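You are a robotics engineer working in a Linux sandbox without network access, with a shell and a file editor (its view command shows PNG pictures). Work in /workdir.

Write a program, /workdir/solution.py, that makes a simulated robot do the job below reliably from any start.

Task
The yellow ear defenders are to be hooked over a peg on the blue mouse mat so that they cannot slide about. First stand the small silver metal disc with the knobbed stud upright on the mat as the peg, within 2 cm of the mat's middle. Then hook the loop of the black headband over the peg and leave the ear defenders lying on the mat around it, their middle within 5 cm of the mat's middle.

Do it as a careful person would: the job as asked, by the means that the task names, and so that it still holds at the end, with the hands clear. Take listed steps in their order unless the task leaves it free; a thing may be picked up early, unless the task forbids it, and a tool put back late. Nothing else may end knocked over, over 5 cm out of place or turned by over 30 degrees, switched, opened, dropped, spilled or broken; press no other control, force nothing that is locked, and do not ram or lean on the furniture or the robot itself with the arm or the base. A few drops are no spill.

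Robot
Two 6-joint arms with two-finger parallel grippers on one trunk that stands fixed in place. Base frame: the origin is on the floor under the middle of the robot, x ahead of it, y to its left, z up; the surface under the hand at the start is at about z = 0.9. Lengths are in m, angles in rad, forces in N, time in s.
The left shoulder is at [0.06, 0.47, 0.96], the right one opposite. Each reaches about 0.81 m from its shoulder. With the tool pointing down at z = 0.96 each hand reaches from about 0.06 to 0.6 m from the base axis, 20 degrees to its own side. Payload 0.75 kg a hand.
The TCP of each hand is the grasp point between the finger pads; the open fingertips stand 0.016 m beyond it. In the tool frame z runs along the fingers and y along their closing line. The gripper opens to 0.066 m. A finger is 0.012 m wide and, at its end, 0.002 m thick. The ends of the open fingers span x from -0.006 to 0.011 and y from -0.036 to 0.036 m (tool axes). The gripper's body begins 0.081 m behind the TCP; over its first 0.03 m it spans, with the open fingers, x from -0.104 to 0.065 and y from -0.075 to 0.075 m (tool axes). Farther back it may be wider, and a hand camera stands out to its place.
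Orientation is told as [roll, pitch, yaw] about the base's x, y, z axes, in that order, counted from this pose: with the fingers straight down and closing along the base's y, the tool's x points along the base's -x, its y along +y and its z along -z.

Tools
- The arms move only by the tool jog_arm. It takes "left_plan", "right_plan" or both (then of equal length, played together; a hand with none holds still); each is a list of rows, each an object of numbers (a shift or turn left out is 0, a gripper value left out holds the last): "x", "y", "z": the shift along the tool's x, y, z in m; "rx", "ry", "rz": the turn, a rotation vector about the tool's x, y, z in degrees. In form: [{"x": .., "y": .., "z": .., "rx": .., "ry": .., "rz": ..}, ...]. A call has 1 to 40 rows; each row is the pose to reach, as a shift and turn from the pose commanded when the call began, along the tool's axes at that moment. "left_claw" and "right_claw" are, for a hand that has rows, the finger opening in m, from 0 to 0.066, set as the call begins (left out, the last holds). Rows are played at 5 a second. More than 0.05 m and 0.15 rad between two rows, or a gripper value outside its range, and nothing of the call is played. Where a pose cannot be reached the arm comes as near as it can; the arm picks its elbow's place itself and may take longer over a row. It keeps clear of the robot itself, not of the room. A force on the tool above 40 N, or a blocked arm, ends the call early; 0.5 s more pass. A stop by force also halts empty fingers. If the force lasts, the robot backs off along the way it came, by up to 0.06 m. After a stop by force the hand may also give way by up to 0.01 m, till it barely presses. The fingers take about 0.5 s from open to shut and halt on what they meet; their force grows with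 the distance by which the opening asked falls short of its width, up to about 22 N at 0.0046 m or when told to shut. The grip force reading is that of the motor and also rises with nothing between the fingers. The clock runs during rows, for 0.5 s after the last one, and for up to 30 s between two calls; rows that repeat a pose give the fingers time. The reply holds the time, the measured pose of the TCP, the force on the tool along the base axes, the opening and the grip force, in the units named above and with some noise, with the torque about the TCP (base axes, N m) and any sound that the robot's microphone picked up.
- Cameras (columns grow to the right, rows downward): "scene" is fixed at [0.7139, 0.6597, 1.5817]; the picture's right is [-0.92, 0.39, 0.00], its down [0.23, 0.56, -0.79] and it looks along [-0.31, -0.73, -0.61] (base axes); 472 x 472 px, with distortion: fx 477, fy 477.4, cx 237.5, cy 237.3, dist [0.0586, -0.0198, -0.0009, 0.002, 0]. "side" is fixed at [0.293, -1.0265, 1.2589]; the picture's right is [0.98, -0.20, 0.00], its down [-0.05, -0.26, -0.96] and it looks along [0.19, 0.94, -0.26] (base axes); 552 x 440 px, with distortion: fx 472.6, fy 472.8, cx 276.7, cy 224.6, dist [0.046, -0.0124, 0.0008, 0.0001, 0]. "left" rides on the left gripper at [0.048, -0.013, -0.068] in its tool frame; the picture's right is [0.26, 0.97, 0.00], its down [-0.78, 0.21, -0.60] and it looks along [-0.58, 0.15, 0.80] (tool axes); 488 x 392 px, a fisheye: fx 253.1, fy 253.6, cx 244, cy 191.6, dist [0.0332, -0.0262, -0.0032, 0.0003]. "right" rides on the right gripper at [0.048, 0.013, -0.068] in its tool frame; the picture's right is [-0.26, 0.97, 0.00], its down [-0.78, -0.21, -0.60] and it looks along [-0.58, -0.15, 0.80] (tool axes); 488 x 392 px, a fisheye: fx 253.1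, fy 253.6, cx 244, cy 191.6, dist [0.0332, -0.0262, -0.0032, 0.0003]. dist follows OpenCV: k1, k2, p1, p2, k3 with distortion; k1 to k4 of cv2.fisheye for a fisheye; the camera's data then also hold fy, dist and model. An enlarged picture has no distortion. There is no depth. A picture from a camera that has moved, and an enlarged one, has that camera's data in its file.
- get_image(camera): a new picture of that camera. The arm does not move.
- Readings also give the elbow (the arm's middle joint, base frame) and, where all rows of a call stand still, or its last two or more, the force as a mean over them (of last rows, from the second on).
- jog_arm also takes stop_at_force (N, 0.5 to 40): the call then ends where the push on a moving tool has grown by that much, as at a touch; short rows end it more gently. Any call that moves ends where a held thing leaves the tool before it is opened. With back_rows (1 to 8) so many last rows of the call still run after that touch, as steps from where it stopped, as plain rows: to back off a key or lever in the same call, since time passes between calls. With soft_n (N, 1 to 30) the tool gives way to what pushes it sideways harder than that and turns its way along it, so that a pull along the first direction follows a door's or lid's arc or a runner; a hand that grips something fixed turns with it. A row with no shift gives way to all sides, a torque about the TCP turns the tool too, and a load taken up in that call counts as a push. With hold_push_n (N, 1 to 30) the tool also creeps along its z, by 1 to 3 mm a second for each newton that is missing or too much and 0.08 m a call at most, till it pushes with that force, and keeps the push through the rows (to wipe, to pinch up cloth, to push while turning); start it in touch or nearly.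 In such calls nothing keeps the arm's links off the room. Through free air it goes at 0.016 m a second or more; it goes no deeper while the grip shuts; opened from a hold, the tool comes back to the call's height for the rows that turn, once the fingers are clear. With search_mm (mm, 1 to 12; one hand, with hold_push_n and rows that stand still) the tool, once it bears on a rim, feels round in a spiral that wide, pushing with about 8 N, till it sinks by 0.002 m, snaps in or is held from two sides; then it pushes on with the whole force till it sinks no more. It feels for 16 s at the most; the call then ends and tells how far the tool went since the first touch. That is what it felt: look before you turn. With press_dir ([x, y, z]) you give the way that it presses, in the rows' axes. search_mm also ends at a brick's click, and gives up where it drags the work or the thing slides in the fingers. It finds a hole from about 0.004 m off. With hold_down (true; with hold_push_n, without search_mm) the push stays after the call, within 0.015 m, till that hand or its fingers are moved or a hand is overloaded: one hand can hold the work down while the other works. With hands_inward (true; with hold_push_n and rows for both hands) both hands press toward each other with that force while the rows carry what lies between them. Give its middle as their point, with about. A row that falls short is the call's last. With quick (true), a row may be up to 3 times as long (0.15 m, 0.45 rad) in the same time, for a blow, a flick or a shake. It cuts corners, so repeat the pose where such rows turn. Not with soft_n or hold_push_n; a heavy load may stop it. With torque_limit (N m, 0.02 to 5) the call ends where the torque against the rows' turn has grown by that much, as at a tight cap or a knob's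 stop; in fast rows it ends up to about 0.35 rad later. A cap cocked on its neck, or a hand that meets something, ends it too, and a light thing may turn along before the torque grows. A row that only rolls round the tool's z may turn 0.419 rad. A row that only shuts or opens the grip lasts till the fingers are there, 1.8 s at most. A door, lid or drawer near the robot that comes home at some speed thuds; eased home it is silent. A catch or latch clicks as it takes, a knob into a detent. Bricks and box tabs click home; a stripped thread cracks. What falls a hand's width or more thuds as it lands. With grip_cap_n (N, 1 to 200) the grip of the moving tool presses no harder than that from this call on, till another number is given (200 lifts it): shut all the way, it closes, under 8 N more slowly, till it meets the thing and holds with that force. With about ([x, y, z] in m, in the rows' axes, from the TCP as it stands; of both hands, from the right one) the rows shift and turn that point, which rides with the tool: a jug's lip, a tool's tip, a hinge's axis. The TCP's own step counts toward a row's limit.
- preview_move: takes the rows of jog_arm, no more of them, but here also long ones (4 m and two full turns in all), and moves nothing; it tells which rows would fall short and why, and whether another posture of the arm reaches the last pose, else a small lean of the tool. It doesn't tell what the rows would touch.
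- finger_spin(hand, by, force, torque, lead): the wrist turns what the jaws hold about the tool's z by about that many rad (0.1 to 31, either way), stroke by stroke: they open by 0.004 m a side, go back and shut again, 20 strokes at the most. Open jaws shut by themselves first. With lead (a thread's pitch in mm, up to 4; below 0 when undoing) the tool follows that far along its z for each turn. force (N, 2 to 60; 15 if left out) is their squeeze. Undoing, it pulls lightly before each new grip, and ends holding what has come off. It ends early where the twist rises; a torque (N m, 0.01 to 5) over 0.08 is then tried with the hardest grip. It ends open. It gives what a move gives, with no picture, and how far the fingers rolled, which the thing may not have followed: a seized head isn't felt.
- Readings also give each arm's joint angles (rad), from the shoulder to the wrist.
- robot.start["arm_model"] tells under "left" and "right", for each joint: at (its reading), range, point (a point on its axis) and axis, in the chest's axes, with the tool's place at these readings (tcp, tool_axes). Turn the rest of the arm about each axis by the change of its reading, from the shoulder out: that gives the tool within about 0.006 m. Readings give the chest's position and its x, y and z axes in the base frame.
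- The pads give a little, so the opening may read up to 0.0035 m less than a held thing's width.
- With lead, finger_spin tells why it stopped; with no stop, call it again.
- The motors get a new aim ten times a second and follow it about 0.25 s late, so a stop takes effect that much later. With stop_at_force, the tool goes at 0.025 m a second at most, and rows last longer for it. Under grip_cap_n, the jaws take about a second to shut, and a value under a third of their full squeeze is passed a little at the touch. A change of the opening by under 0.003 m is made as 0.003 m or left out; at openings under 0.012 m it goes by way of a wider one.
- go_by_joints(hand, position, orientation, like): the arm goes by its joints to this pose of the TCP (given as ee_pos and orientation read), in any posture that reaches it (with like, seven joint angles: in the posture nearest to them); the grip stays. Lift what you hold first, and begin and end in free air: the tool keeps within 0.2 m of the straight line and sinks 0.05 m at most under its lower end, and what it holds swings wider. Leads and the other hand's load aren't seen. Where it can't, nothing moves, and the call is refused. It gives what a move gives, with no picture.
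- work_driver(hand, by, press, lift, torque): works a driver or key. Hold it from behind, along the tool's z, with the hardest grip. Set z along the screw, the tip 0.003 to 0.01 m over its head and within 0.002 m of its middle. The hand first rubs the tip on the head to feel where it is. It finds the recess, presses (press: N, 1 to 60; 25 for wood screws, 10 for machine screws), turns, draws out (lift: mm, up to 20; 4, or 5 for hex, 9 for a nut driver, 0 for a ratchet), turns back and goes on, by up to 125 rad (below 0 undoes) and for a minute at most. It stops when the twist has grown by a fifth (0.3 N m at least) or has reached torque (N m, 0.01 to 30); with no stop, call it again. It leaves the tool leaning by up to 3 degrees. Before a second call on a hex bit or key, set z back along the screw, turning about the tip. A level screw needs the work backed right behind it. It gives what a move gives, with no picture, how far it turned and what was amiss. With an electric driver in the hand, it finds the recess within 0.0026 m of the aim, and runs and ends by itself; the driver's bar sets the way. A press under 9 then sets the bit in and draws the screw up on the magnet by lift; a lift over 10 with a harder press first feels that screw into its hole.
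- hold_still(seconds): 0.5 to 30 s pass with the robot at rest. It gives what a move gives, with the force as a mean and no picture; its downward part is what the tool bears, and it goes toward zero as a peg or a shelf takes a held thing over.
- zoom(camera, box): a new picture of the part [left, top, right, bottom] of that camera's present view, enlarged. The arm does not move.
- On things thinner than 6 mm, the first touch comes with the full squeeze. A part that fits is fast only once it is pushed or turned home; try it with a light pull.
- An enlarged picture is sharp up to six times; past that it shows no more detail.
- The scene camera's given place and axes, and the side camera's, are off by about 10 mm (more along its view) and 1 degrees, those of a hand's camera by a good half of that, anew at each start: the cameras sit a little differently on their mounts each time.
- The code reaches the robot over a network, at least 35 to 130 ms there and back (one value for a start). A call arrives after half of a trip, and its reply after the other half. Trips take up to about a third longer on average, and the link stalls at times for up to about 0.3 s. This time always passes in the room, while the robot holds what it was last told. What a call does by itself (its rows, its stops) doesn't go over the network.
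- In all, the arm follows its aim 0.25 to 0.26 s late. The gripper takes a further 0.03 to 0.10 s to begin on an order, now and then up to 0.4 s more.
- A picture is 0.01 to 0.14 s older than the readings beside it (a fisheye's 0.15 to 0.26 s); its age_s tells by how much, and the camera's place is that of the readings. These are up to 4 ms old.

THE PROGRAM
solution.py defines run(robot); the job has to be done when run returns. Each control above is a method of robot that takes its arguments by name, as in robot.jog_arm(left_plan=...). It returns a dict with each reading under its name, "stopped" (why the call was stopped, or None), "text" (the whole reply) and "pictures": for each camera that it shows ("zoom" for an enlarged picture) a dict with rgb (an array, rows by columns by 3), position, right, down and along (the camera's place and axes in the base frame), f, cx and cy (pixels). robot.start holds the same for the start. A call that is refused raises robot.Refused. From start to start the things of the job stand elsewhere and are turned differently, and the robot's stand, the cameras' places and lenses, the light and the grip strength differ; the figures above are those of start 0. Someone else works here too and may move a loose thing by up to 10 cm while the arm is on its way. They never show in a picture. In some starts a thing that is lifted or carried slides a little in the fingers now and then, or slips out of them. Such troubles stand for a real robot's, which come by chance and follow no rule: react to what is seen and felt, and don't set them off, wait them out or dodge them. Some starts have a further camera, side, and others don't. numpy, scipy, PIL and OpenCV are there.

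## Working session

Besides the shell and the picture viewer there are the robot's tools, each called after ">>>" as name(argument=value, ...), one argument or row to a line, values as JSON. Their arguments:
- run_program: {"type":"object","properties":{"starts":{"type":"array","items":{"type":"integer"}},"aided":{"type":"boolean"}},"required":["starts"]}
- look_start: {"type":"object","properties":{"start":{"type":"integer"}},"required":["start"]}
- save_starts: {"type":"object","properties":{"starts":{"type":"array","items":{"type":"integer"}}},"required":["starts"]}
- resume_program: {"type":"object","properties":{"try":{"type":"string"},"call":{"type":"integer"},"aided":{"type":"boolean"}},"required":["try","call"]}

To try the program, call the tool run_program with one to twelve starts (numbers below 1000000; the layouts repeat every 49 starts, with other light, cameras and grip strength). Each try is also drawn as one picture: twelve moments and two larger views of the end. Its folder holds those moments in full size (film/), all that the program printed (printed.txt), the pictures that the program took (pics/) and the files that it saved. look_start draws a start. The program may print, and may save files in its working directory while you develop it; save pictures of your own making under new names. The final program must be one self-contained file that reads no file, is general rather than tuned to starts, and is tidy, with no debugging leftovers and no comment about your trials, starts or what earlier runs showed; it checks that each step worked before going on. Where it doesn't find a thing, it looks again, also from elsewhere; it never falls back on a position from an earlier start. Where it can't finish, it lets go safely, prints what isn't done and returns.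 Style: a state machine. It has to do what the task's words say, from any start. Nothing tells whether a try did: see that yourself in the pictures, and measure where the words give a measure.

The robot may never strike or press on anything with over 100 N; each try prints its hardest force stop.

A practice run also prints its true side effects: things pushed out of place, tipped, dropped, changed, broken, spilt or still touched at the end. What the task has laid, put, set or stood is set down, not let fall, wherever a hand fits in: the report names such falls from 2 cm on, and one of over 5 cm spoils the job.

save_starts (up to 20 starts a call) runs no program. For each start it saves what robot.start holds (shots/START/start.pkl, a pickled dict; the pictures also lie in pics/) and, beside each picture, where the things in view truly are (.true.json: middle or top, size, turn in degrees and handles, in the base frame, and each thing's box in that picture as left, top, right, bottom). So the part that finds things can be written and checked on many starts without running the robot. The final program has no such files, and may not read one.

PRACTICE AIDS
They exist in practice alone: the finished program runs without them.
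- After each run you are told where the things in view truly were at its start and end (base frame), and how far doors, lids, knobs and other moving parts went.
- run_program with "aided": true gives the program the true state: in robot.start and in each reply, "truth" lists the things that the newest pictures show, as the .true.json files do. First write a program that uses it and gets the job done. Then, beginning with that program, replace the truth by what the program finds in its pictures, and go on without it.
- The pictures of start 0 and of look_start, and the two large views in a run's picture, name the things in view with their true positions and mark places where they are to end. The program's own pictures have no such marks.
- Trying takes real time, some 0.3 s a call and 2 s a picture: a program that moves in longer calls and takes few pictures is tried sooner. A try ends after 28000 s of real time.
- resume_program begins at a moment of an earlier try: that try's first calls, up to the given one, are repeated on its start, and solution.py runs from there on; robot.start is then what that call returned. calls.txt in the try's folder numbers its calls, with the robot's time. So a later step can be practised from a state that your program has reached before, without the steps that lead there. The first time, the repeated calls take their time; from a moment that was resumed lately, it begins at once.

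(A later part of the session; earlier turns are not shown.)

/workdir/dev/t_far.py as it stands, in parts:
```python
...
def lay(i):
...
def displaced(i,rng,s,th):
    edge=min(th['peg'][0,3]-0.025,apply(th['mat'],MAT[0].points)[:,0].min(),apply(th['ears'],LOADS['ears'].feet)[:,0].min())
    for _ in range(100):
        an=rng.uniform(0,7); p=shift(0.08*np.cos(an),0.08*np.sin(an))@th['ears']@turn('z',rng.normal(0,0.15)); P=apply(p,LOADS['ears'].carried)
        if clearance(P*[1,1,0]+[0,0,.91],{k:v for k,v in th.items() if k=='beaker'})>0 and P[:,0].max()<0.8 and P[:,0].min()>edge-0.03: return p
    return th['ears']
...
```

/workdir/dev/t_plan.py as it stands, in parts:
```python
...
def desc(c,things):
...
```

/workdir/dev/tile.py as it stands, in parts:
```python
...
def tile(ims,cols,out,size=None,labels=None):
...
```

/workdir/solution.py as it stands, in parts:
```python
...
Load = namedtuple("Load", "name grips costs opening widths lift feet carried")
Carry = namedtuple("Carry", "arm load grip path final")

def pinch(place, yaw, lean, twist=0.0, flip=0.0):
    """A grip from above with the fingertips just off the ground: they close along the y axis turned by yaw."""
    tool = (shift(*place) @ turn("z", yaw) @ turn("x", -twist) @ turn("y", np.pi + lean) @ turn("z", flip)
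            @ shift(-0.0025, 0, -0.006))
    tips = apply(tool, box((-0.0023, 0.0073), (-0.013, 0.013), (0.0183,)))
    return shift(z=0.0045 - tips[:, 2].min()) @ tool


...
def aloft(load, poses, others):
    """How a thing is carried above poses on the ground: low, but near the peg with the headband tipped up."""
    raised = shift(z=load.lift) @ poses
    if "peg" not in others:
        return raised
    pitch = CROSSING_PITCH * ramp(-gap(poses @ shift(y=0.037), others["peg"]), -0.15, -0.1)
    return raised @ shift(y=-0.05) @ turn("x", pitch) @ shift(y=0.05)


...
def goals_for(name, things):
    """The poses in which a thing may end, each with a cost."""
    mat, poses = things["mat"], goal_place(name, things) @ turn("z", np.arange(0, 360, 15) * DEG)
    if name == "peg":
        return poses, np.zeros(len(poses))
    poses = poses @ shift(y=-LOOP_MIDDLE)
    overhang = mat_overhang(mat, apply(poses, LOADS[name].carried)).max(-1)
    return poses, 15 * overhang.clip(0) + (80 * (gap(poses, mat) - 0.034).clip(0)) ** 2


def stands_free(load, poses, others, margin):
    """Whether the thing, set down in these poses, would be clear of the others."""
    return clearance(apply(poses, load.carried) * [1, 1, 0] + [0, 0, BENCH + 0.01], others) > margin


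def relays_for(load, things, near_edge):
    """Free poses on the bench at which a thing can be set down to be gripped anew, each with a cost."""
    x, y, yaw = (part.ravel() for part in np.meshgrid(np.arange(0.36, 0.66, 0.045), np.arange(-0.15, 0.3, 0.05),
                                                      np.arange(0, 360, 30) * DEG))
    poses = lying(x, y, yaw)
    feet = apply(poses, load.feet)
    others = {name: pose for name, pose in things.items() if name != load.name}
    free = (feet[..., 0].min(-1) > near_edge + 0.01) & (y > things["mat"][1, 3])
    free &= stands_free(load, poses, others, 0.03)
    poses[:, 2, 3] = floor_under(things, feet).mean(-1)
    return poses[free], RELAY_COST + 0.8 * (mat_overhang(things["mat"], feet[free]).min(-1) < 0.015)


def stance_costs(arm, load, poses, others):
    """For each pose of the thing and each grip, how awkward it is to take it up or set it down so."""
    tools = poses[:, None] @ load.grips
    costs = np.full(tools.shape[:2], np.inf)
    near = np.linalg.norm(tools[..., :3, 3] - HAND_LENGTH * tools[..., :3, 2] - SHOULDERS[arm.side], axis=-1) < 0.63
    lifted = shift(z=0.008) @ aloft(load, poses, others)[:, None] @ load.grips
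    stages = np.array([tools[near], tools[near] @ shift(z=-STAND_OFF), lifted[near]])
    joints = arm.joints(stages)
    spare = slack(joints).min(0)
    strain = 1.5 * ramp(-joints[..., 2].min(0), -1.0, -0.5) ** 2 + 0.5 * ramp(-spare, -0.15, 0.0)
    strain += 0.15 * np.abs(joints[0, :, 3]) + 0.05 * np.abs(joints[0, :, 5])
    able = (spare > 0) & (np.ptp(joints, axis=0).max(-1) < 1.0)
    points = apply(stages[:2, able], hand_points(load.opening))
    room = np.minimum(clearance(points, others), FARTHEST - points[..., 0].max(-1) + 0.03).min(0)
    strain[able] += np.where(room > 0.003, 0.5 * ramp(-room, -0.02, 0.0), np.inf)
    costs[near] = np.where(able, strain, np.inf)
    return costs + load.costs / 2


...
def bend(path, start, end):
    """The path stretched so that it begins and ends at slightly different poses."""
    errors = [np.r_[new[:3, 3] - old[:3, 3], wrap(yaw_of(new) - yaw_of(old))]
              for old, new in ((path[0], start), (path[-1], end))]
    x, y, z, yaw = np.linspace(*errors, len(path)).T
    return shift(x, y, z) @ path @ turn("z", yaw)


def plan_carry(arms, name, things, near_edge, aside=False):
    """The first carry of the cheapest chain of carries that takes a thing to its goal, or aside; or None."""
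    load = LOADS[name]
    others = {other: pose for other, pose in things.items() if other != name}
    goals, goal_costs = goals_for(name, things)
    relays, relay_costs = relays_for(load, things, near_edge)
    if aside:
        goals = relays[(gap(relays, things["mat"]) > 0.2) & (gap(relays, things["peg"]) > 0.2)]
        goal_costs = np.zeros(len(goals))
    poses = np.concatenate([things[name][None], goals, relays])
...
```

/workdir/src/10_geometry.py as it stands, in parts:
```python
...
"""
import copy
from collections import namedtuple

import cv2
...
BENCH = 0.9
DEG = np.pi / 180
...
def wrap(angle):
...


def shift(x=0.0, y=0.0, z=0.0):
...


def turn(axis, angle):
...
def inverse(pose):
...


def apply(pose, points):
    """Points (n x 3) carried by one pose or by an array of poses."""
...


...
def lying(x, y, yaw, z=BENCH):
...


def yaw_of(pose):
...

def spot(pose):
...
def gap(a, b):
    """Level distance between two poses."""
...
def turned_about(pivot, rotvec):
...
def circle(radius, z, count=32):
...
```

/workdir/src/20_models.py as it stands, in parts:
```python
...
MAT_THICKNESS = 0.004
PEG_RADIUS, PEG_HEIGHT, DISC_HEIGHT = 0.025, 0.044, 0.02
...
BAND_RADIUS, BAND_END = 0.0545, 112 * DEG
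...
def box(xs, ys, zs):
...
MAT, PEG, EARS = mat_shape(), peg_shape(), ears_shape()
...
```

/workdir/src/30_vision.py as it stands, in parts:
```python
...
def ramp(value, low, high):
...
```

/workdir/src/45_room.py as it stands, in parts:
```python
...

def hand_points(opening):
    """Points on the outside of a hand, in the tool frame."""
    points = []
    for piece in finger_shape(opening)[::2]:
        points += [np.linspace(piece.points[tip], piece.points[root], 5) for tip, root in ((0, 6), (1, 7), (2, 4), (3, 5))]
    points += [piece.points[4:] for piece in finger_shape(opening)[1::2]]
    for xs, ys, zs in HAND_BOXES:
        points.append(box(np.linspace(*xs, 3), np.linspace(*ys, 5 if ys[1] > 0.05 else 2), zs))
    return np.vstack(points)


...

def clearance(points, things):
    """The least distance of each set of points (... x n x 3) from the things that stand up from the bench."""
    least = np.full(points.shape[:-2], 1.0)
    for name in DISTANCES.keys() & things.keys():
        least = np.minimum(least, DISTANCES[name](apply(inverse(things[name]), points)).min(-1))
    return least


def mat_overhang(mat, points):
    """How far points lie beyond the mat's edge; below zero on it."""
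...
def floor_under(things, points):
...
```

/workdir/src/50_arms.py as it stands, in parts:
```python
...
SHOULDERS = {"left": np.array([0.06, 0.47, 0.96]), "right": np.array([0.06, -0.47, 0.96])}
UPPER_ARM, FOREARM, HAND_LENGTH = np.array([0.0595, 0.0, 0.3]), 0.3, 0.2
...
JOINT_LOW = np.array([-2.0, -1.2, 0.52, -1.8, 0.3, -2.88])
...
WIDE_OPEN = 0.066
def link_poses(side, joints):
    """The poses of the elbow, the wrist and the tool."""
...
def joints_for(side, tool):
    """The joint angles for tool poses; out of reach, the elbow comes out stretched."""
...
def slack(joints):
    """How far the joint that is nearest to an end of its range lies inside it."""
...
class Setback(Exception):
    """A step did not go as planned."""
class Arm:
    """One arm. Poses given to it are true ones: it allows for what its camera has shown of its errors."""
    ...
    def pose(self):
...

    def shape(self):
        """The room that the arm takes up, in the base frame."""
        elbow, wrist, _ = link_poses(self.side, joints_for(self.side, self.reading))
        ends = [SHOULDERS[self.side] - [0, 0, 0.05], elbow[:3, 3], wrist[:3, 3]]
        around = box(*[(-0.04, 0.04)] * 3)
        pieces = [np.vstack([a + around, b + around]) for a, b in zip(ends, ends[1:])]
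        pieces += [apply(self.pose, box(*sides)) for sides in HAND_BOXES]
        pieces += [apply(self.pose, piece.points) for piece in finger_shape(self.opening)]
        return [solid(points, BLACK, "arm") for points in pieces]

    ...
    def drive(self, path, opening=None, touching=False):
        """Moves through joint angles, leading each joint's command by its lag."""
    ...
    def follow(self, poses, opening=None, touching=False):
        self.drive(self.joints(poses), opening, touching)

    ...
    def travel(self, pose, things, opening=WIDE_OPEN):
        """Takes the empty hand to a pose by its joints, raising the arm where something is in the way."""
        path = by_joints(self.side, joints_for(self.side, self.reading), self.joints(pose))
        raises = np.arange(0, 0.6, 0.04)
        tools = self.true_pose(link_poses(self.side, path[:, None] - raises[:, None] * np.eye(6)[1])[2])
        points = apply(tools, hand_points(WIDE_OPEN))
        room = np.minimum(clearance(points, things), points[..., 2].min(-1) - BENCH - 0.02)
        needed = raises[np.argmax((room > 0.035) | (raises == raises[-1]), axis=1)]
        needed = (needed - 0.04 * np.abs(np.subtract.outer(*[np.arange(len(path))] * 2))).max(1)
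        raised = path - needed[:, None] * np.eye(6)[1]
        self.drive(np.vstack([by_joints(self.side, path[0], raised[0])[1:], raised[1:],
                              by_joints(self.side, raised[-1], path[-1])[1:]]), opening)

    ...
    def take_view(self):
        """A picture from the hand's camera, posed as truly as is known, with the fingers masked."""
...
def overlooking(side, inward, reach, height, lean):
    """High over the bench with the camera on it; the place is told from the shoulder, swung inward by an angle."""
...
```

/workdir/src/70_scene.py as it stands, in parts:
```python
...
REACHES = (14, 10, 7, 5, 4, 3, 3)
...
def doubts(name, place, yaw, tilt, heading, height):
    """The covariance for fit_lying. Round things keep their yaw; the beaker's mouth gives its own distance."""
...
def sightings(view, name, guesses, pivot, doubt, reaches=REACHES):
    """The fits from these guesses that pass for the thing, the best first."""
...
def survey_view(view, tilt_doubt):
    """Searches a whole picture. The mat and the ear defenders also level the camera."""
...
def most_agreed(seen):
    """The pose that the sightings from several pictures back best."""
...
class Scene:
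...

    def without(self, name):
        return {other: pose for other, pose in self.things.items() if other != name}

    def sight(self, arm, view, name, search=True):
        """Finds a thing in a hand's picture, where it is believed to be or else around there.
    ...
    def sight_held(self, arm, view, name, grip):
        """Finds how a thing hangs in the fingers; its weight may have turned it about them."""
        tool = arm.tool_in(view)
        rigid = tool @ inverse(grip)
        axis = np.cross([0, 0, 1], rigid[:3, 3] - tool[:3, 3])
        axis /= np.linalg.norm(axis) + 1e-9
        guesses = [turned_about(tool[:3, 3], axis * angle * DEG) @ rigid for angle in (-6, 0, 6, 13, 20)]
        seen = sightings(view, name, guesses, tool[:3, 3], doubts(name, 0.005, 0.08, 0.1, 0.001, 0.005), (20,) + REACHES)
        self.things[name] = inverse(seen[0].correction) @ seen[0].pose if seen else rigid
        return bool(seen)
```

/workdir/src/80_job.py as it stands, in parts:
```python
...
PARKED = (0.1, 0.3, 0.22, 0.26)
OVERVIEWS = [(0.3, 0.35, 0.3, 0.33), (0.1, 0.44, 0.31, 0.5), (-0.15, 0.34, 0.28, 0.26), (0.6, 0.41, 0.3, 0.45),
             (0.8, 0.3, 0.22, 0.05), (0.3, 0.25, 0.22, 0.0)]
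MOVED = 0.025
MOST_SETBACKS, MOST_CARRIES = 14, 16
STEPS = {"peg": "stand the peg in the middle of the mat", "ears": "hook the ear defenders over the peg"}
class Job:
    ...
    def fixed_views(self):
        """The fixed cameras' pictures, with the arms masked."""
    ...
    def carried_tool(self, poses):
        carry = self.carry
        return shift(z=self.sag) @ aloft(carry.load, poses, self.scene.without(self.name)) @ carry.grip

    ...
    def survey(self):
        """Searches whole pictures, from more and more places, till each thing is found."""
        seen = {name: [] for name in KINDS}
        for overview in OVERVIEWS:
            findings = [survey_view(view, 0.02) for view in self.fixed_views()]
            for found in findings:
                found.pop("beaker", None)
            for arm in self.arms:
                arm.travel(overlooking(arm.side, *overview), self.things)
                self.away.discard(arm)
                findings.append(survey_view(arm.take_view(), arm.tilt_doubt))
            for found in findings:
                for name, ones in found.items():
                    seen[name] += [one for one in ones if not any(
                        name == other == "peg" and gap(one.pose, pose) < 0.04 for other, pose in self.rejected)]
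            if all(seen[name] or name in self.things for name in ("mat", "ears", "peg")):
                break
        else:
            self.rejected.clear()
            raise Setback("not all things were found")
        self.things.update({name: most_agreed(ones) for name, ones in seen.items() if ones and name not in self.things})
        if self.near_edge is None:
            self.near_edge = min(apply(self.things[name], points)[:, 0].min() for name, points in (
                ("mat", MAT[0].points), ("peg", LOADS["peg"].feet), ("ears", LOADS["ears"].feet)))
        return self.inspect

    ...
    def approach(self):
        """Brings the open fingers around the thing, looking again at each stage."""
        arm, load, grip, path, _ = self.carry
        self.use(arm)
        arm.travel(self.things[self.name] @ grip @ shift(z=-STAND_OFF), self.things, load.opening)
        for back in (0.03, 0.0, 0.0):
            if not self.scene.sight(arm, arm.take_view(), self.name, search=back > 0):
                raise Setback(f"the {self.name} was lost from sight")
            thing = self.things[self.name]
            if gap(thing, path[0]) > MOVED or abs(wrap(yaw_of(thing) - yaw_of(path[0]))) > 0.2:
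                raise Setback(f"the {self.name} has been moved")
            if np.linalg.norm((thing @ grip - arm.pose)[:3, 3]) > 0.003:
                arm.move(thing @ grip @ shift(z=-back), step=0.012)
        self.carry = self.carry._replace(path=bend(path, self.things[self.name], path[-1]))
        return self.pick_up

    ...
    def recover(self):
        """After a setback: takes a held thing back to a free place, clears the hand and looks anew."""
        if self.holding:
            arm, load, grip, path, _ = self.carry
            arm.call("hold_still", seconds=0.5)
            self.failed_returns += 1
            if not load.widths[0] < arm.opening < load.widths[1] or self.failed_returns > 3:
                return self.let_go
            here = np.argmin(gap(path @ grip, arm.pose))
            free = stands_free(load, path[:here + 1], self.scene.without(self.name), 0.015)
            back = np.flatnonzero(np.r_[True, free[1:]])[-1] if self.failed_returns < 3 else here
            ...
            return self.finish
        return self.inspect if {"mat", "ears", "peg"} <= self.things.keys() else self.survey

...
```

View /workdir/pics/t.png

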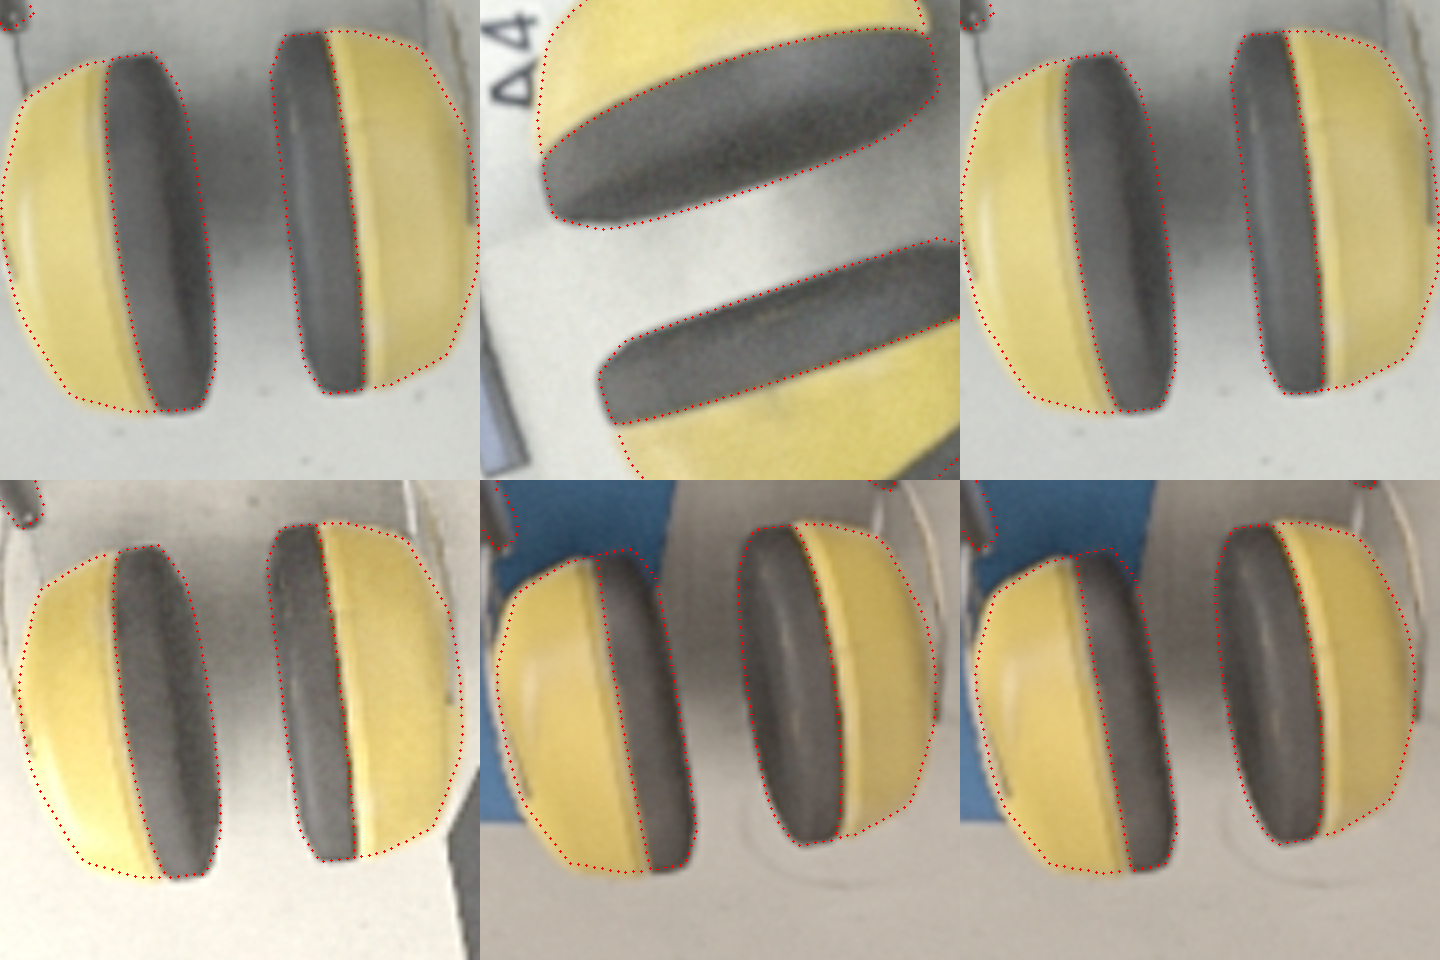

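```bash
cd /workdir; cat > src/60_plans.py <<'E'


# ---------------------------------------------------------------- grips

# A way to hold a thing: the grips (tool poses in the thing's frame) and their costs, the opening before the grip,
# the range of widths in it, the height of the carry, and the thing's feet and outside.
Load = namedtuple("Load", "name grips costs opening widths lift feet outside")


def pinch(place, yaw, lean, twist=0.0, flip=0.0):
    """A grip from above with the fingertips just off the ground: they close along the y axis turned by yaw."""
    tool = (shift(*place) @ turn("z", yaw) @ turn("x", -twist) @ turn("y", np.pi + lean) @ turn("z", flip)
            @ shift(-0.0025, 0, -0.006))
    tips = apply(tool, box((-0.0023, 0.0073), (-0.013, 0.013), (0.0183,)))
    return shift(z=0.0045 - tips[:, 2].min()) @ tool


def usable(choices, opening, keep_off=None):
    """The grips, and their costs, at which the hand is clear of the ground and of what it is to keep off."""
    grips, costs = (np.array(column) for column in zip(*choices))
    hand = hand_points(opening)
    points = apply(grips, hand)
    clear = (points[..., 2] > np.where(hand[:, 2] < -0.04, 0.014, -0.001)).all(-1)
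    if keep_off is not None:
        clear &= keep_off(points).min(-1) > 0.007
    return grips[clear], costs[clear], opening


def peg_load():
    choices = [(pinch((0, 0), yaw, lean), (lean / 0.6) ** 2 + 0.4 * (lean > 0))
               for yaw in np.arange(0, 360, 15) * DEG for lean in np.array([-44, -36, -27, -15, 0, 15, 27, 36, 44]) * DEG]
    rim = circle(PEG_RADIUS, 0.0, 8)
    return Load("peg", *usable(choices, WIDE_OPEN), (0.042, 0.056), 0.022, rim, rim * 1.3)


def band_load(angles, leans, twists, higher=0.0):
    """Grips on the headband, at angles from its crown. Its wall leans outward there; a twist is told beyond that."""
    choices = []
    for angle, lean, twist, flip in itertools.product(angles * DEG, leans * DEG, twists * DEG, (0, np.pi)):
        place = (0.985 * BAND_RADIUS * np.sin(angle), 0.037 + BAND_RADIUS * np.cos(angle))
        skew = twist if higher else twist * np.cos(angle)
        grip = shift(z=higher) @ pinch(place, -angle, lean, 10 * DEG * np.cos(angle) + skew, flip)
        choices.append((grip, (lean / 0.6) ** 2 + (angle / 1.2) ** 2 + (twist / 0.3 - 0.5) ** 2))
    feet = np.array([[-0.045, -0.055, 0], [0.045, -0.055, 0], [0, 0.09, 0]])
    cup = [[x, y, 0.02] for x, y in ((0.02, 0.0), (0.045, -0.004), (0.062, 0.0), (0.063, -0.045), (0.05, -0.085),
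                                     (0.02, -0.096))]
    half = np.vstack([cup, circle(BAND_RADIUS + 0.004, 0.02 + PEG_HEIGHT, 12)[:4] + [0, 0.037, 0]])
    return Load("ears", *usable(choices, 0.032, off_cups), (0.004, 0.02), 0.03, feet, np.vstack([half, half * [-1, 1, 1]]))


def cup_load(load):
    """Grips on one ear cup, with a finger between the cushions."""
    choices = [(shift(side * 0.039, -0.045, 0.041) @ turn("z", np.pi / 2) @ turn("y", np.pi - lean) @ turn("z", flip)
                @ shift(-0.0025, 0, -0.031), (lean / 0.9) ** 2)
               for side, lean, flip in itertools.product((-1, 1), np.array([0, 15, 30, 42, 54]) * DEG, (0, np.pi))]
    return Load("ears", *usable(choices, 0.062), (0.038, 0.056), 0.018, load.feet, load.outside)


LOADS = {"peg": peg_load(),
         "ears": band_load(np.arange(-80, 81, 20), np.array([-44, -34, -23, -12, 0, 12, 23, 34, 44]), np.array([0, 12]))}
# Less sure holds, used only to bring the ear defenders to where the usual ones reach.
FETCHING_LOADS = [cup_load(LOADS["ears"]),
                  band_load(np.arange(-100, 101, 10), np.arange(-56, 57, 8), np.arange(0, 31, 10), higher=0.012)]


# ---------------------------------------------------------------- planning a carry

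STAND_OFF = 0.075
FARTHEST = 0.81
LOOP_MIDDLE = 0.032
RELAY_COST = 2.0
CROSSING_PITCH = 13 * DEG
# The path holds the thing's poses as if on the ground; a carry that is not final ends on the bench.
Carry = namedtuple("Carry", "arm load grip path final")


def aloft(load, poses, others):
    """How a thing is carried above poses on the ground: low, but near the peg with the headband tipped up."""
    raised = shift(z=load.lift) @ poses
    if "peg" not in others:
        return raised
    pitch = CROSSING_PITCH * ramp(-gap(poses @ shift(y=0.037), others["peg"]), -0.15, -0.1)
    return raised @ shift(y=-0.05) @ turn("x", pitch) @ shift(y=0.05)


def goal_place(name, things):
    return shift(*spot(things["mat" if name == "peg" else "peg"]), BENCH + MAT_THICKNESS)


def goals_for(name, things):
    """The poses in which a thing may end, each with a cost."""
    mat, poses = things["mat"], goal_place(name, things) @ turn("z", np.arange(0, 360, 15) * DEG)
    if name == "peg":
        return poses, np.zeros(len(poses))
    poses = poses @ shift(y=-LOOP_MIDDLE)
    overhang = mat_overhang(mat, apply(poses, LOADS[name].outside)).max(-1)
    return poses, 15 * overhang.clip(0) + (80 * (gap(poses, mat) - 0.034).clip(0)) ** 2


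def stands_free(load, poses, others, margin):
    """Whether the thing, set down in these poses, would be clear of the others."""
    return clearance(apply(poses, load.outside) * [1, 1, 0] + [0, 0, BENCH + 0.01], others) > margin


def relays_for(load, things, near_edge):
    """Free poses on the bench at which a thing can be set down to be gripped anew, each with a cost."""
    x, y, yaw = (part.ravel() for part in np.meshgrid(np.arange(0.36, 0.66, 0.045), np.arange(-0.15, 0.3, 0.05),
                                                      np.arange(0, 360, 30) * DEG))
    poses = lying(x, y, yaw)
    feet = apply(poses, load.feet)
    free = (feet[..., 0].min(-1) > near_edge + 0.01) & (y > things["mat"][1, 3])
    free &= stands_free(load, poses, without(things, load.name), 0.03)
    poses[:, 2, 3] = floor_under(things, feet).mean(-1)
    return poses[free], RELAY_COST + 0.8 * (mat_overhang(things["mat"], feet[free]).min(-1) < 0.015)


def room_for(points, others):
    return np.minimum(clearance(points, others), FARTHEST - points[..., 0].max(-1))


def stance_costs(arm, load, poses, others):
    """For each pose of the thing and each grip, how awkward it is to take it up or set it down so."""
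    tools = poses[:, None] @ load.grips
    costs = np.full(tools.shape[:2], np.inf)
    near = np.linalg.norm(tools[..., :3, 3] - HAND_LENGTH * tools[..., :3, 2] - SHOULDERS[arm.side], axis=-1) < 0.63
    lifted = shift(z=0.008) @ aloft(load, poses, others)[:, None] @ load.grips
    stages = np.array([tools[near], tools[near] @ shift(z=-STAND_OFF), lifted[near]])
    joints = arm.joints(stages)
    spare = slack(joints).min(0)
    strain = 1.5 * ramp(-joints[..., 2].min(0), -1.0, -0.5) ** 2 + 0.5 * ramp(-spare, -0.15, 0.0)
    strain += 0.15 * np.abs(joints[0, :, 3]) + 0.05 * np.abs(joints[0, :, 5])
    able = (spare > 0) & (np.ptp(joints, axis=0).max(-1) < 1.0)
    room = room_for(arm.outside(stages[:2, able], load.opening), others).min(0)
    strain[able] += np.where(room > 0.003, 0.5 * ramp(-room, -0.02, 0.0), np.inf)
    costs[near] = np.where(able, strain, np.inf)
    return costs + load.costs / 2


def find_path(arm, load, grip, start, end, others):
    """The shortest way with one bend that is in reach and clear; or None."""
    ring = circle(0.09, 0.0, 8)[:, :2]
    middle = (spot(start) + spot(end)) / 2
    bends = np.vstack([middle, middle + ring, middle + 1.8 * ring, spot(start) + ring, spot(end) + ring])
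    bends, turned = np.repeat(bends, 3, axis=0), np.tile([0.5, 0.1, 0.9], len(bends))
    length = np.linalg.norm(bends - spot(start), axis=1) + np.linalg.norm(spot(end) - bends, axis=1)
    corners = np.stack(np.broadcast_arrays(np.r_[spot(start), 0.0], np.c_[bends, turned], np.r_[spot(end), 1.0]))
    x, y, share = np.concatenate([np.linspace(*corners[:2], 12, endpoint=False), np.linspace(*corners[1:], 13)]).T
    poses = lying(x, y, yaw_of(start) + share * wrap(yaw_of(end) - yaw_of(start)), max(start[2, 3], end[2, 3]))
    tools = aloft(load, poses, others) @ grip
    joints = arm.joints(tools)
    able = (slack(joints).min(1) > -0.03) & (np.abs(np.diff(joints, axis=1)).max((1, 2)) < 0.7)
    if not able.any():
        return None
    poses = poses[able]
    room = room_for(np.concatenate([apply(poses, load.outside), arm.outside(tools[able], load.widths[1])], -2), others)
    from_ends = np.minimum(gap(poses, start), gap(poses, end))
    lack = (np.minimum(0.025, room[:, [0, -1]].min(1, keepdims=True) + 0.25 * from_ends) - room).max(1)
    best = np.argmin(length[able] + 0.04 * np.abs(turned[able] - 0.5) + 30 * lack.clip(0))
    if lack[best] > 0.012 or room[best].min() < -0.003:
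        return None
    return np.concatenate([poses[best], end[None]])


def bend(path, start, end):
    """The path stretched so that it begins and ends at slightly different poses."""
    errors = [np.r_[new[:3, 3] - old[:3, 3], wrap(yaw_of(new) - yaw_of(old))]
              for old, new in ((path[0], start), (path[-1], end))]
    x, y, z, yaw = np.linspace(*errors, len(path)).T
    return shift(x, y, z) @ path @ turn("z", yaw)


def way_costs(pose, poses):
    return gap(pose, poses) + 0.25 * wrap(yaw_of(pose) - yaw_of(poses)) ** 2


def first_carry(arms, load, start, stops, costs, others):
    """The cheapest carry from start to one of the stops, each of which has its own cost: arm, grip and path."""
    taking = np.array([stance_costs(arm, load, start[None], others)[0] for arm in arms])
    best = np.argsort(taking.min(0))[:60]
    load = load._replace(grips=load.grips[best], costs=load.costs[best])
    totals = np.array([stance_costs(arm, load, stops, others) for arm in arms])
    totals += taking[:, None, best] + (way_costs(start, stops) + costs)[:, None]
    for index in np.argsort(totals, axis=None)[:min(200, np.isfinite(totals).sum())]:
        which, stop, grip = np.unravel_index(index, totals.shape)
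        path = find_path(arms[which], load, load.grips[grip], start, stops[stop], others)
        if path is not None:
            return arms[which], load.grips[grip], path, stop
    return None


def plan_carry(arms, name, things, near_edge, aside=False):
    """The first carry of the cheapest chain of carries that takes a thing to its goal, or aside; or None."""
    load, others = LOADS[name], without(things, name)
    goals, goal_costs = goals_for(name, things)
    relays, relay_costs = relays_for(load, things, near_edge)
    if aside:
        goals = relays[(gap(relays, things["mat"]) > 0.2) & (gap(relays, things["peg"]) > 0.2)]
        goal_costs = np.zeros(len(goals))
    stops = np.concatenate([goals, relays])
    stances = np.array([stance_costs(arm, load, stops, others) for arm in arms])
    costs = np.r_[goal_costs, np.full(len(relays), np.inf)]
    for _ in range(2):
        ends = np.isfinite(costs)
        landing = stances[:, ends] + costs[ends, None]
        onward = [(stances[:, k] + (landing + way_costs(stops[k], stops[ends])[:, None]).min(1, initial=np.inf)).min()
                  for k in range(len(goals), len(stops))]
        costs = np.r_[goal_costs, relay_costs + onward]
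    for load in [load] + (FETCHING_LOADS if name == "ears" else []):
        found = first_carry(arms, load, things[name], stops, costs, others)
        if found is not None:
            arm, grip, path, stop = found
            return Carry(arm, load, grip, path, stop < len(goals) and not aside)
        if not aside:
            costs[:len(goals)] = np.inf
    return None
E
python3 - <<'E'
p='src/10_geometry.py'; s=open(p).read()
s=s.replace("import copy\n","import copy\nimport itertools\n")
open(p,'w').write(s)
p='src/45_room.py'; s=open(p).read()
s=s.replace('''def clearance(''','''def without(things, name):
    return {other: pose for other, pose in things.items() if other != name}


def clearance(''')
s=s.replace('''def hand_points(opening):''','''@functools.lru_cache(maxsize=None)
def hand_points(opening):''')
open(p,'w').write(s)
p='src/10_geometry.py'; s=open(p).read()
s=s.replace("import copy\n","import copy\nimport functools\n")
open(p,'w').write(s)
p='src/50_arms.py'; s=open(p).read()
s=s.replace('''    def shape(self):''','''    def eased(self, pose):
        """The pose, leaned a little toward the shoulder where the elbow would else be stretched."""
        axis = np.cross(SHOULDERS[self.side] - pose[:3, 3], pose[:3, 2])
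        for angle in np.arange(0, 12, 0.5) * DEG:
            leaned = turned_about(pose[:3, 3], angle * axis / np.linalg.norm(axis)) @ pose
            if self.joints(leaned)[2] > JOINT_LOW[2] - 0.03:
                return leaned
        return pose

    def outside(self, tools, opening):
        """Points on the hand and under the forearm, for each of the tool's poses."""
        elbow, wrist, _ = link_poses(self.side, self.joints(tools))
        forearm = np.linspace(wrist[..., :3, 3], elbow[..., :3, 3], 6, axis=-2) - [0, 0, 0.035]
        return np.concatenate([apply(tools, hand_points(opening)), forearm], -2)

    def shape(self):''')
s=s.replace("        self.drive(self.joints(poses), opening, touching)","        self.drive(self.joints(np.array([self.eased(pose) for pose in poses])), opening, touching)")
s=s.replace("joints_for(self.side, self.reading), self.joints(pose))","joints_for(self.side, self.reading), self.joints(self.eased(pose)))")
s=s.replace("        points = apply(tools, hand_points(WIDE_OPEN))\n","        points = self.outside(tools, WIDE_OPEN)\n")
open(p,'w').write(s)
p='src/70_scene.py'; s=open(p).read()
s=s.replace('''    def without(self, name):
        return {other: pose for other, pose in self.things.items() if other != name}

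''','')
a=s.index('        axis = np.cross([0, 0, 1], rigid'); b=s.index('        self.things[name] = inverse(seen[0].correction)')
s=s[:a]+'''        axis = np.cross([0, 0, 1], rigid[:3, 3] - tool[:3, 3])
        axis /= np.linalg.norm(axis) + 1e-9
        seen = []
        for slide, swing, droop in itertools.product((0.0, 0.012), (0, -12, 12, -24, 24), (0, 9, -7, 18)):
            guess = shift(z=-slide) @ turned_about(tool[:3, 3], (droop * axis + swing * tool[:3, 1]) * DEG) @ rigid
            seen += sightings(view, name, [guess], tool[:3, 3], doubts(name, 0.005, 0.08, 0.1, 0.001, 0.005), (20,) + REACHES)
            seen.sort(key=lambda one: -one.merit)
            if seen and seen[0].score > 0.75:
                break
'''+s[b:]
open(p,'w').write(s)
p='src/80_job.py'; s=open(p).read()
s=s.replace("self.scene.without(self.name)","without(self.things, self.name)")
a=s.index('OVERVIEWS = ['); b=s.index('MOVED =')
s=s[:a]+'''OVERVIEWS = [(0.3, 0.35, 0.3, 0.33), (-0.15, 0.34, 0.28, 0.26), (0.6, 0.41, 0.3, 0.45), (0.8, 0.3, 0.22, 0.05),
             (0.1, 0.42, 0.3, 0.45), (0.3, 0.25, 0.22, 0.0)]
'''+s[b:]
a=s.index('        for overview in OVERVIEWS:'); b=s.index('        if self.near_edge is None:')
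s=s[:a]+'''        for overview in OVERVIEWS:
            findings = [survey_view(view, 0.02) for view in self.fixed_views()]
            for arm in self.arms:
                arm.travel(overlooking(arm.side, *overview), self.things)
                self.away.discard(arm)
                findings.append(survey_view(arm.take_view(), arm.tilt_doubt))
            for found in findings:
                for name, ones in found.items():
                    seen[name] += [one for one in ones if not any(
                        name == other == "peg" and gap(one.pose, pose) < 0.04 for other, pose in self.rejected)]
            if all(ones or name in self.things for name, ones in seen.items()):
                break
        self.things.update({name: most_agreed(ones) for name, ones in seen.items() if ones and name not in self.things})
        if not NEEDED <= self.things.keys():
            self.rejected.clear()
            raise Setback(f"not found: {', '.join(NEEDED - self.things.keys())}")
'''+s[b:]
s=s.replace('''{"mat", "ears", "peg"} <= self.things.keys()''','NEEDED <= self.things.keys()')
s=s.replace('MOVED = 0.025\n','NEEDED = {"mat", "ears", "peg"}\nMOVED = 0.025\n')
s=s.replace('''            if not self.scene.sight(arm, arm.take_view(), self.name, search=back > 0):
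''','''            if not self.scene.sight(arm, arm.take_view(), self.name, search=back > 0) and back > 0:
''')
open(p,'w').write(s)
import re
for p in ('dev/t_plan.py','dev/t_far.py'):
    s=open(p).read().replace('.carried','.outside'); open(p,'w').write(s)
E
cat > dev/t_plan2.py <<'E'
from t_far import *
rng=np.random.default_rng(int(sys.argv[2])); rep=int(sys.argv[3])
for i in eval(sys.argv[1]):
  for k in range(rep):
    s,th=lay(i); arms=[Arm(None,s,h) for h in SHOULDERS]
    edge=min(th['peg'][0,3]-0.025,apply(th['mat'],MAT[0].points)[:,0].min(),apply(th['ears'],LOADS['ears'].feet)[:,0].min())
    for a in arms: a.tilt=rng.normal(0,0.04,3)
    if k: th['ears']=displaced(i,rng,s,th)
    th['peg']=goal_place('peg',th); out='%2d %.2f %.2f %4.0f'%(i,*spot(th['ears']),yaw_of(th['ears'])/DEG); t0=time.time(); n=0
    for _ in range(5):
        c=plan_carry(arms,'ears',th,edge); n+=1
        if c is None: out+=' | FAIL'; break
        out+=' | '+{0.062:'CUP '}.get(c.load.opening,'' if c.load is LOADS['ears'] else 'STR ')+desc(c,th); th['ears']=c.path[-1]
        if c.final: break
    print(out,'%.1fs'%((time.time()-t0)/n),flush=True)
E
cd dev; export OMP_NUM_THREADS=1; (python3 t_plan2.py "[8,10,11,13]" 0 5 > /tmp/a.txt & python3 t_plan2.py "[17,31,34,35]" 0 5 > /tmp/b.txt; wait); cat /tmp/a.txt /tmp/b.txt | cut -c1-220
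```

```text
 8 0.68 0.28  -16 | L phi-63 tw11 ln12 dy  46 L0.29 el0.80 ->(0.49 0.05 30) | L phi  3 tw22 ln 0 dy   0 L0.05 el1.32 ->(0.49 0.00 30) | L phi  3 tw22 ln 0 dy   0 L0.00 el1.32 ->(0.49 0.00 30) | L phi  3 tw22 ln 0 dy   0 
 8 0.71 0.21  -22 | L phi-21 tw21 ln32 dy  52 L0.30 el0.78 ->(0.49 0.00 30) | L phi  3 tw22 ln 0 dy   0 L0.00 el1.37 ->(0.49 0.00 30) | L phi  3 tw22 ln 0 dy   0 L0.00 el1.37 ->(0.49 0.00 30) | L phi  3 tw22 ln 0 dy   0 
 8 0.68 0.20  -13 | L phi-20 tw21 ln21 dy  43 L0.27 el0.83 ->(0.49 0.00 30) | L phi  3 tw22 ln 0 dy   0 L0.00 el1.31 ->(0.49 0.00 30) | L phi  3 tw22 ln 0 dy   0 L0.00 el1.31 ->(0.49 0.00 30) | L phi  3 tw22 ln 0 dy   0 
 8 0.69 0.20  -18 | L phi-21 tw21 ln32 dy  48 L0.28 el1.00 ->(0.49 0.00 30) | L phi  3 tw22 ln 0 dy   0 L0.00 el1.33 ->(0.49 0.00 30) | L phi  3 tw22 ln 0 dy   0 L0.00 el1.33 ->(0.49 0.00 30) | L phi  3 tw22 ln 0 dy   0 
 8 0.63 0.22   -3 | L phi-19 tw21 ln11 dy  33 L0.26 el1.20 ->(0.49 0.00 30) | L phi  3 tw22 ln 0 dy   0 L0.00 el1.35 ->(0.49 0.00 30) | L phi  3 tw22 ln 0 dy   0 L0.00 el1.35 ->(0.49 0.00 30) | L phi  3 tw22 ln 0 dy   0 
10 0.46 0.06 -101 | R phi 41 tw17 ln32 dy -19 L0.32 el0.88 4.9s
10 0.40 0.12  -98 | R phi 41 tw17 ln32 dy -22 L0.40 el0.65 4.9s
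10 0.39 0.11 -120 | R phi 40 tw17 ln22 dy -15 L0.38 el0.85 5.7s
10 0.54 0.09  -93 | L phi-60 tw11 ln23 dy -27 L0.21 el0.66 ->(0.36 0.00 -120) | R phi 19 tw21 ln11 dy -15 L0.30 el1.15 4.7s
10 0.48 -0.01  -96 | R phi 60 tw11 ln23 dy  -9 L0.26 el0.83 5.7s
11 0.52 0.12  -90 | CUP L phi-156 tw 0 ln15 dy -30 L0.14 el1.15 ->(0.45 0.00 -120) | R phi 40 tw17 ln22 dy -30 L0.31 el0.97 4.1s
11 0.45 0.10 -102 | R phi 41 tw17 ln32 dy -33 L0.40 el0.60 2.8s
11 0.60 0.14  -85 | CUP L phi158 tw 0 ln30 dy -65 L0.15 el0.88 ->(0.54 0.00 -150) | R phi 20 tw21 ln21 dy -15 L0.26 el0.93 2.8s
11 0.60 0.14  -97 | CUP L phi158 tw 0 ln30 dy -53 L0.22 el1.01 ->(0.49 -0.05 -150) | R phi 20 tw21 ln21 dy -30 L0.25 el0.91 2.6s
11 0.60 0.11  -97 | CUP L phi158 tw 0 ln30 dy -53 L0.13 el0.93 ->(0.54 0.00 -150) | R phi 20 tw21 ln21 dy -15 L0.26 el0.92 2.8s
13 0.71 0.06  158 | STR L phi 66 tw35 ln32 dy  -8 L0.16 el0.66 ->(0.58 -0.05 150) | R phi -3 tw22 ln 0 dy -15 L0.24 el0.91 1.5s
13 0.66 -0.01  169 | R phi  6 tw22 ln31 dy -34 L0.28 el0.80 1.5s
13 0.64 0.11  167 | L phi 41 tw17 ln32 dy -17 L0.15 el0.77 ->(0.54 0.00 150) | R phi -3 tw22 ln 0 dy -15 L0.29 el1.12 1.4s
13 0.63 0.07  137 | L phi 21 tw21 ln32 dy -17 L0.11 el0.95 ->(0.54 0.00 120) | R phi  3 tw22 ln 0 dy -15 L0.31 el1.05 1.3s
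13 0.63 0.03  145 | R phi-15 tw21 ln21 dy -10 L0.31 el0.68 1.5s
17 0.63 0.18  -85 | CUP L phi-158 tw 0 ln30 dy -35 L0.25 el1.25 ->(0.45 0.00 -120) | R phi 38 tw17 ln11 dy   0 L0.19 el0.85 3.3s
17 0.70 0.16  -87 | CUP L phi-159 tw 0 ln42 dy -33 L0.30 el1.11 ->(0.45 0.00 -120) | R phi 38 tw17 ln11 dy   0 L0.19 el0.83 4.0s
17 0.70 0.20  -73 | CUP L phi-159 tw 0 ln42 dy -47 L0.32 el0.92 ->(0.45 0.00 -120) | R phi 38 tw17 ln11 dy   0 L0.19 el0.92 3.1s
17 0.63 0.10  -83 | CUP L phi-158 tw 0 ln30 dy -37 L0.21 el0.86 ->(0.45 0.00 -120) | R phi 38 tw17 ln11 dy   0 L0.19 el0.83 3.5s
17 0.55 0.16  -86 | L phi-60 tw11 ln23 dy  -4 L0.19 el0.92 ->(0.45 0.00 -90) | R phi 60 tw11 ln23 dy -15 L0.20 el0.94 3.3s
31 0.55 0.18  -67 | L phi-38 tw 8 ln12 dy -23 L0.27 el0.79 ->(0.36 0.00 -90) | R phi 38 tw17 ln11 dy -45 L0.22 el0.97 4.7s
31 0.61 0.13  -77 | CUP L phi-158 tw 0 ln30 dy -73 L0.24 el1.02 ->(0.40 0.00 -150) | R phi -1 tw22 ln11 dy -30 L0.19 el0.99 4.4s
31 0.48 0.21  -77 | L phi 84 tw 4 ln12 dy -43 L0.13 el0.82 ->(0.40 0.10 -120) | R phi 40 tw17 ln22 dy -60 L0.26 el0.91 4.3s
31 0.49 0.23  -86 | L phi 84 tw 4 ln12 dy -34 L0.15 el0.85 ->(0.40 0.10 -120) | R phi 40 tw17 ln22 dy -60 L0.26 el0.99 5.0s
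31 0.63 0.21  -59 | L phi-40 tw 8 ln23 dy -31 L0.34 el0.64 ->(0.36 0.00 -90) | R phi 38 tw17 ln11 dy -30 L0.21 el0.99 4.9s
34 0.62 0.19  -93 | CUP L phi158 tw 0 ln30 dy -57 L0.16 el1.22 ->(0.54 0.05 -150) | R phi 21 tw21 ln32 dy   0 L0.19 el0.93 1.5s
34 0.70 0.19  -79 | CUP L phi-158 tw 0 ln30 dy -71 L0.21 el0.84 ->(0.54 0.05 -150) | R phi 21 tw21 ln32 dy   0 L0.19 el0.90 1.1s
34 0.54 0.17 -105 | L phi-60 tw11 ln23 dy 135 L0.03 el0.66 ->(0.54 0.20 30) | L phi 22 tw21 ln 0 dy  60 L0.16 el0.95 ->(0.58 0.05 90) | R phi 17 tw21 ln41 dy  15 L0.23 el0.53 1.1s
34 0.69 0.21  -88 | CUP L phi-158 tw 0 ln30 dy -62 L0.22 el1.03 ->(0.54 0.05 -150) | R phi 21 tw21 ln32 dy  15 L0.20 el0.95 0.9s
34 0.69 0.20 -100 | CUP L phi-158 tw 0 ln30 dy -50 L0.22 el0.98 ->(0.54 0.05 -150) | R phi 21 tw21 ln32 dy   0 L0.19 el0.95 0.8s
35 0.65 0.19 -113 | CUP L phi158 tw 0 ln30 dy -67 L0.18 el1.08 ->(0.54 0.05 180) | R phi  0 tw22 ln21 dy -30 L0.24 el0.77 0.8s
35 0.59 0.14 -122 | CUP L phi158 tw 0 ln30 dy -58 L0.10 el0.96 ->(0.54 0.05 180) | R phi  1 tw22 ln31 dy -15 L0.24 el0.90 0.6s
35 0.58 0.23 -103 | CUP L phi158 tw 0 ln30 dy -77 L0.19 el1.09 ->(0.54 0.05 180) | R phi 20 tw21 ln21 dy   0 L0.23 el0.79 0.7s
35 0.58 0.23 -104 | L phi-60 tw11 ln23 dy 104 L0.14 el0.58 ->(0.54 0.10 0) | L phi  3 tw22 ln 0 dy  60 L0.11 el0.97 ->(0.58 0.00 60) | L phi -3 tw22 ln 0 dy   0 L0.00 el0.96 ->(0.58 0.00 60) | L phi -3 tw22 ln 0 dy   0 L
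35 0.57 0.20 -134 | CUP L phi158 tw 0 ln30 dy -46 L0.15 el1.07 ->(0.54 0.05 180) | R phi 20 tw21 ln21 dy   0 L0.23 el0.80 0.7s
```

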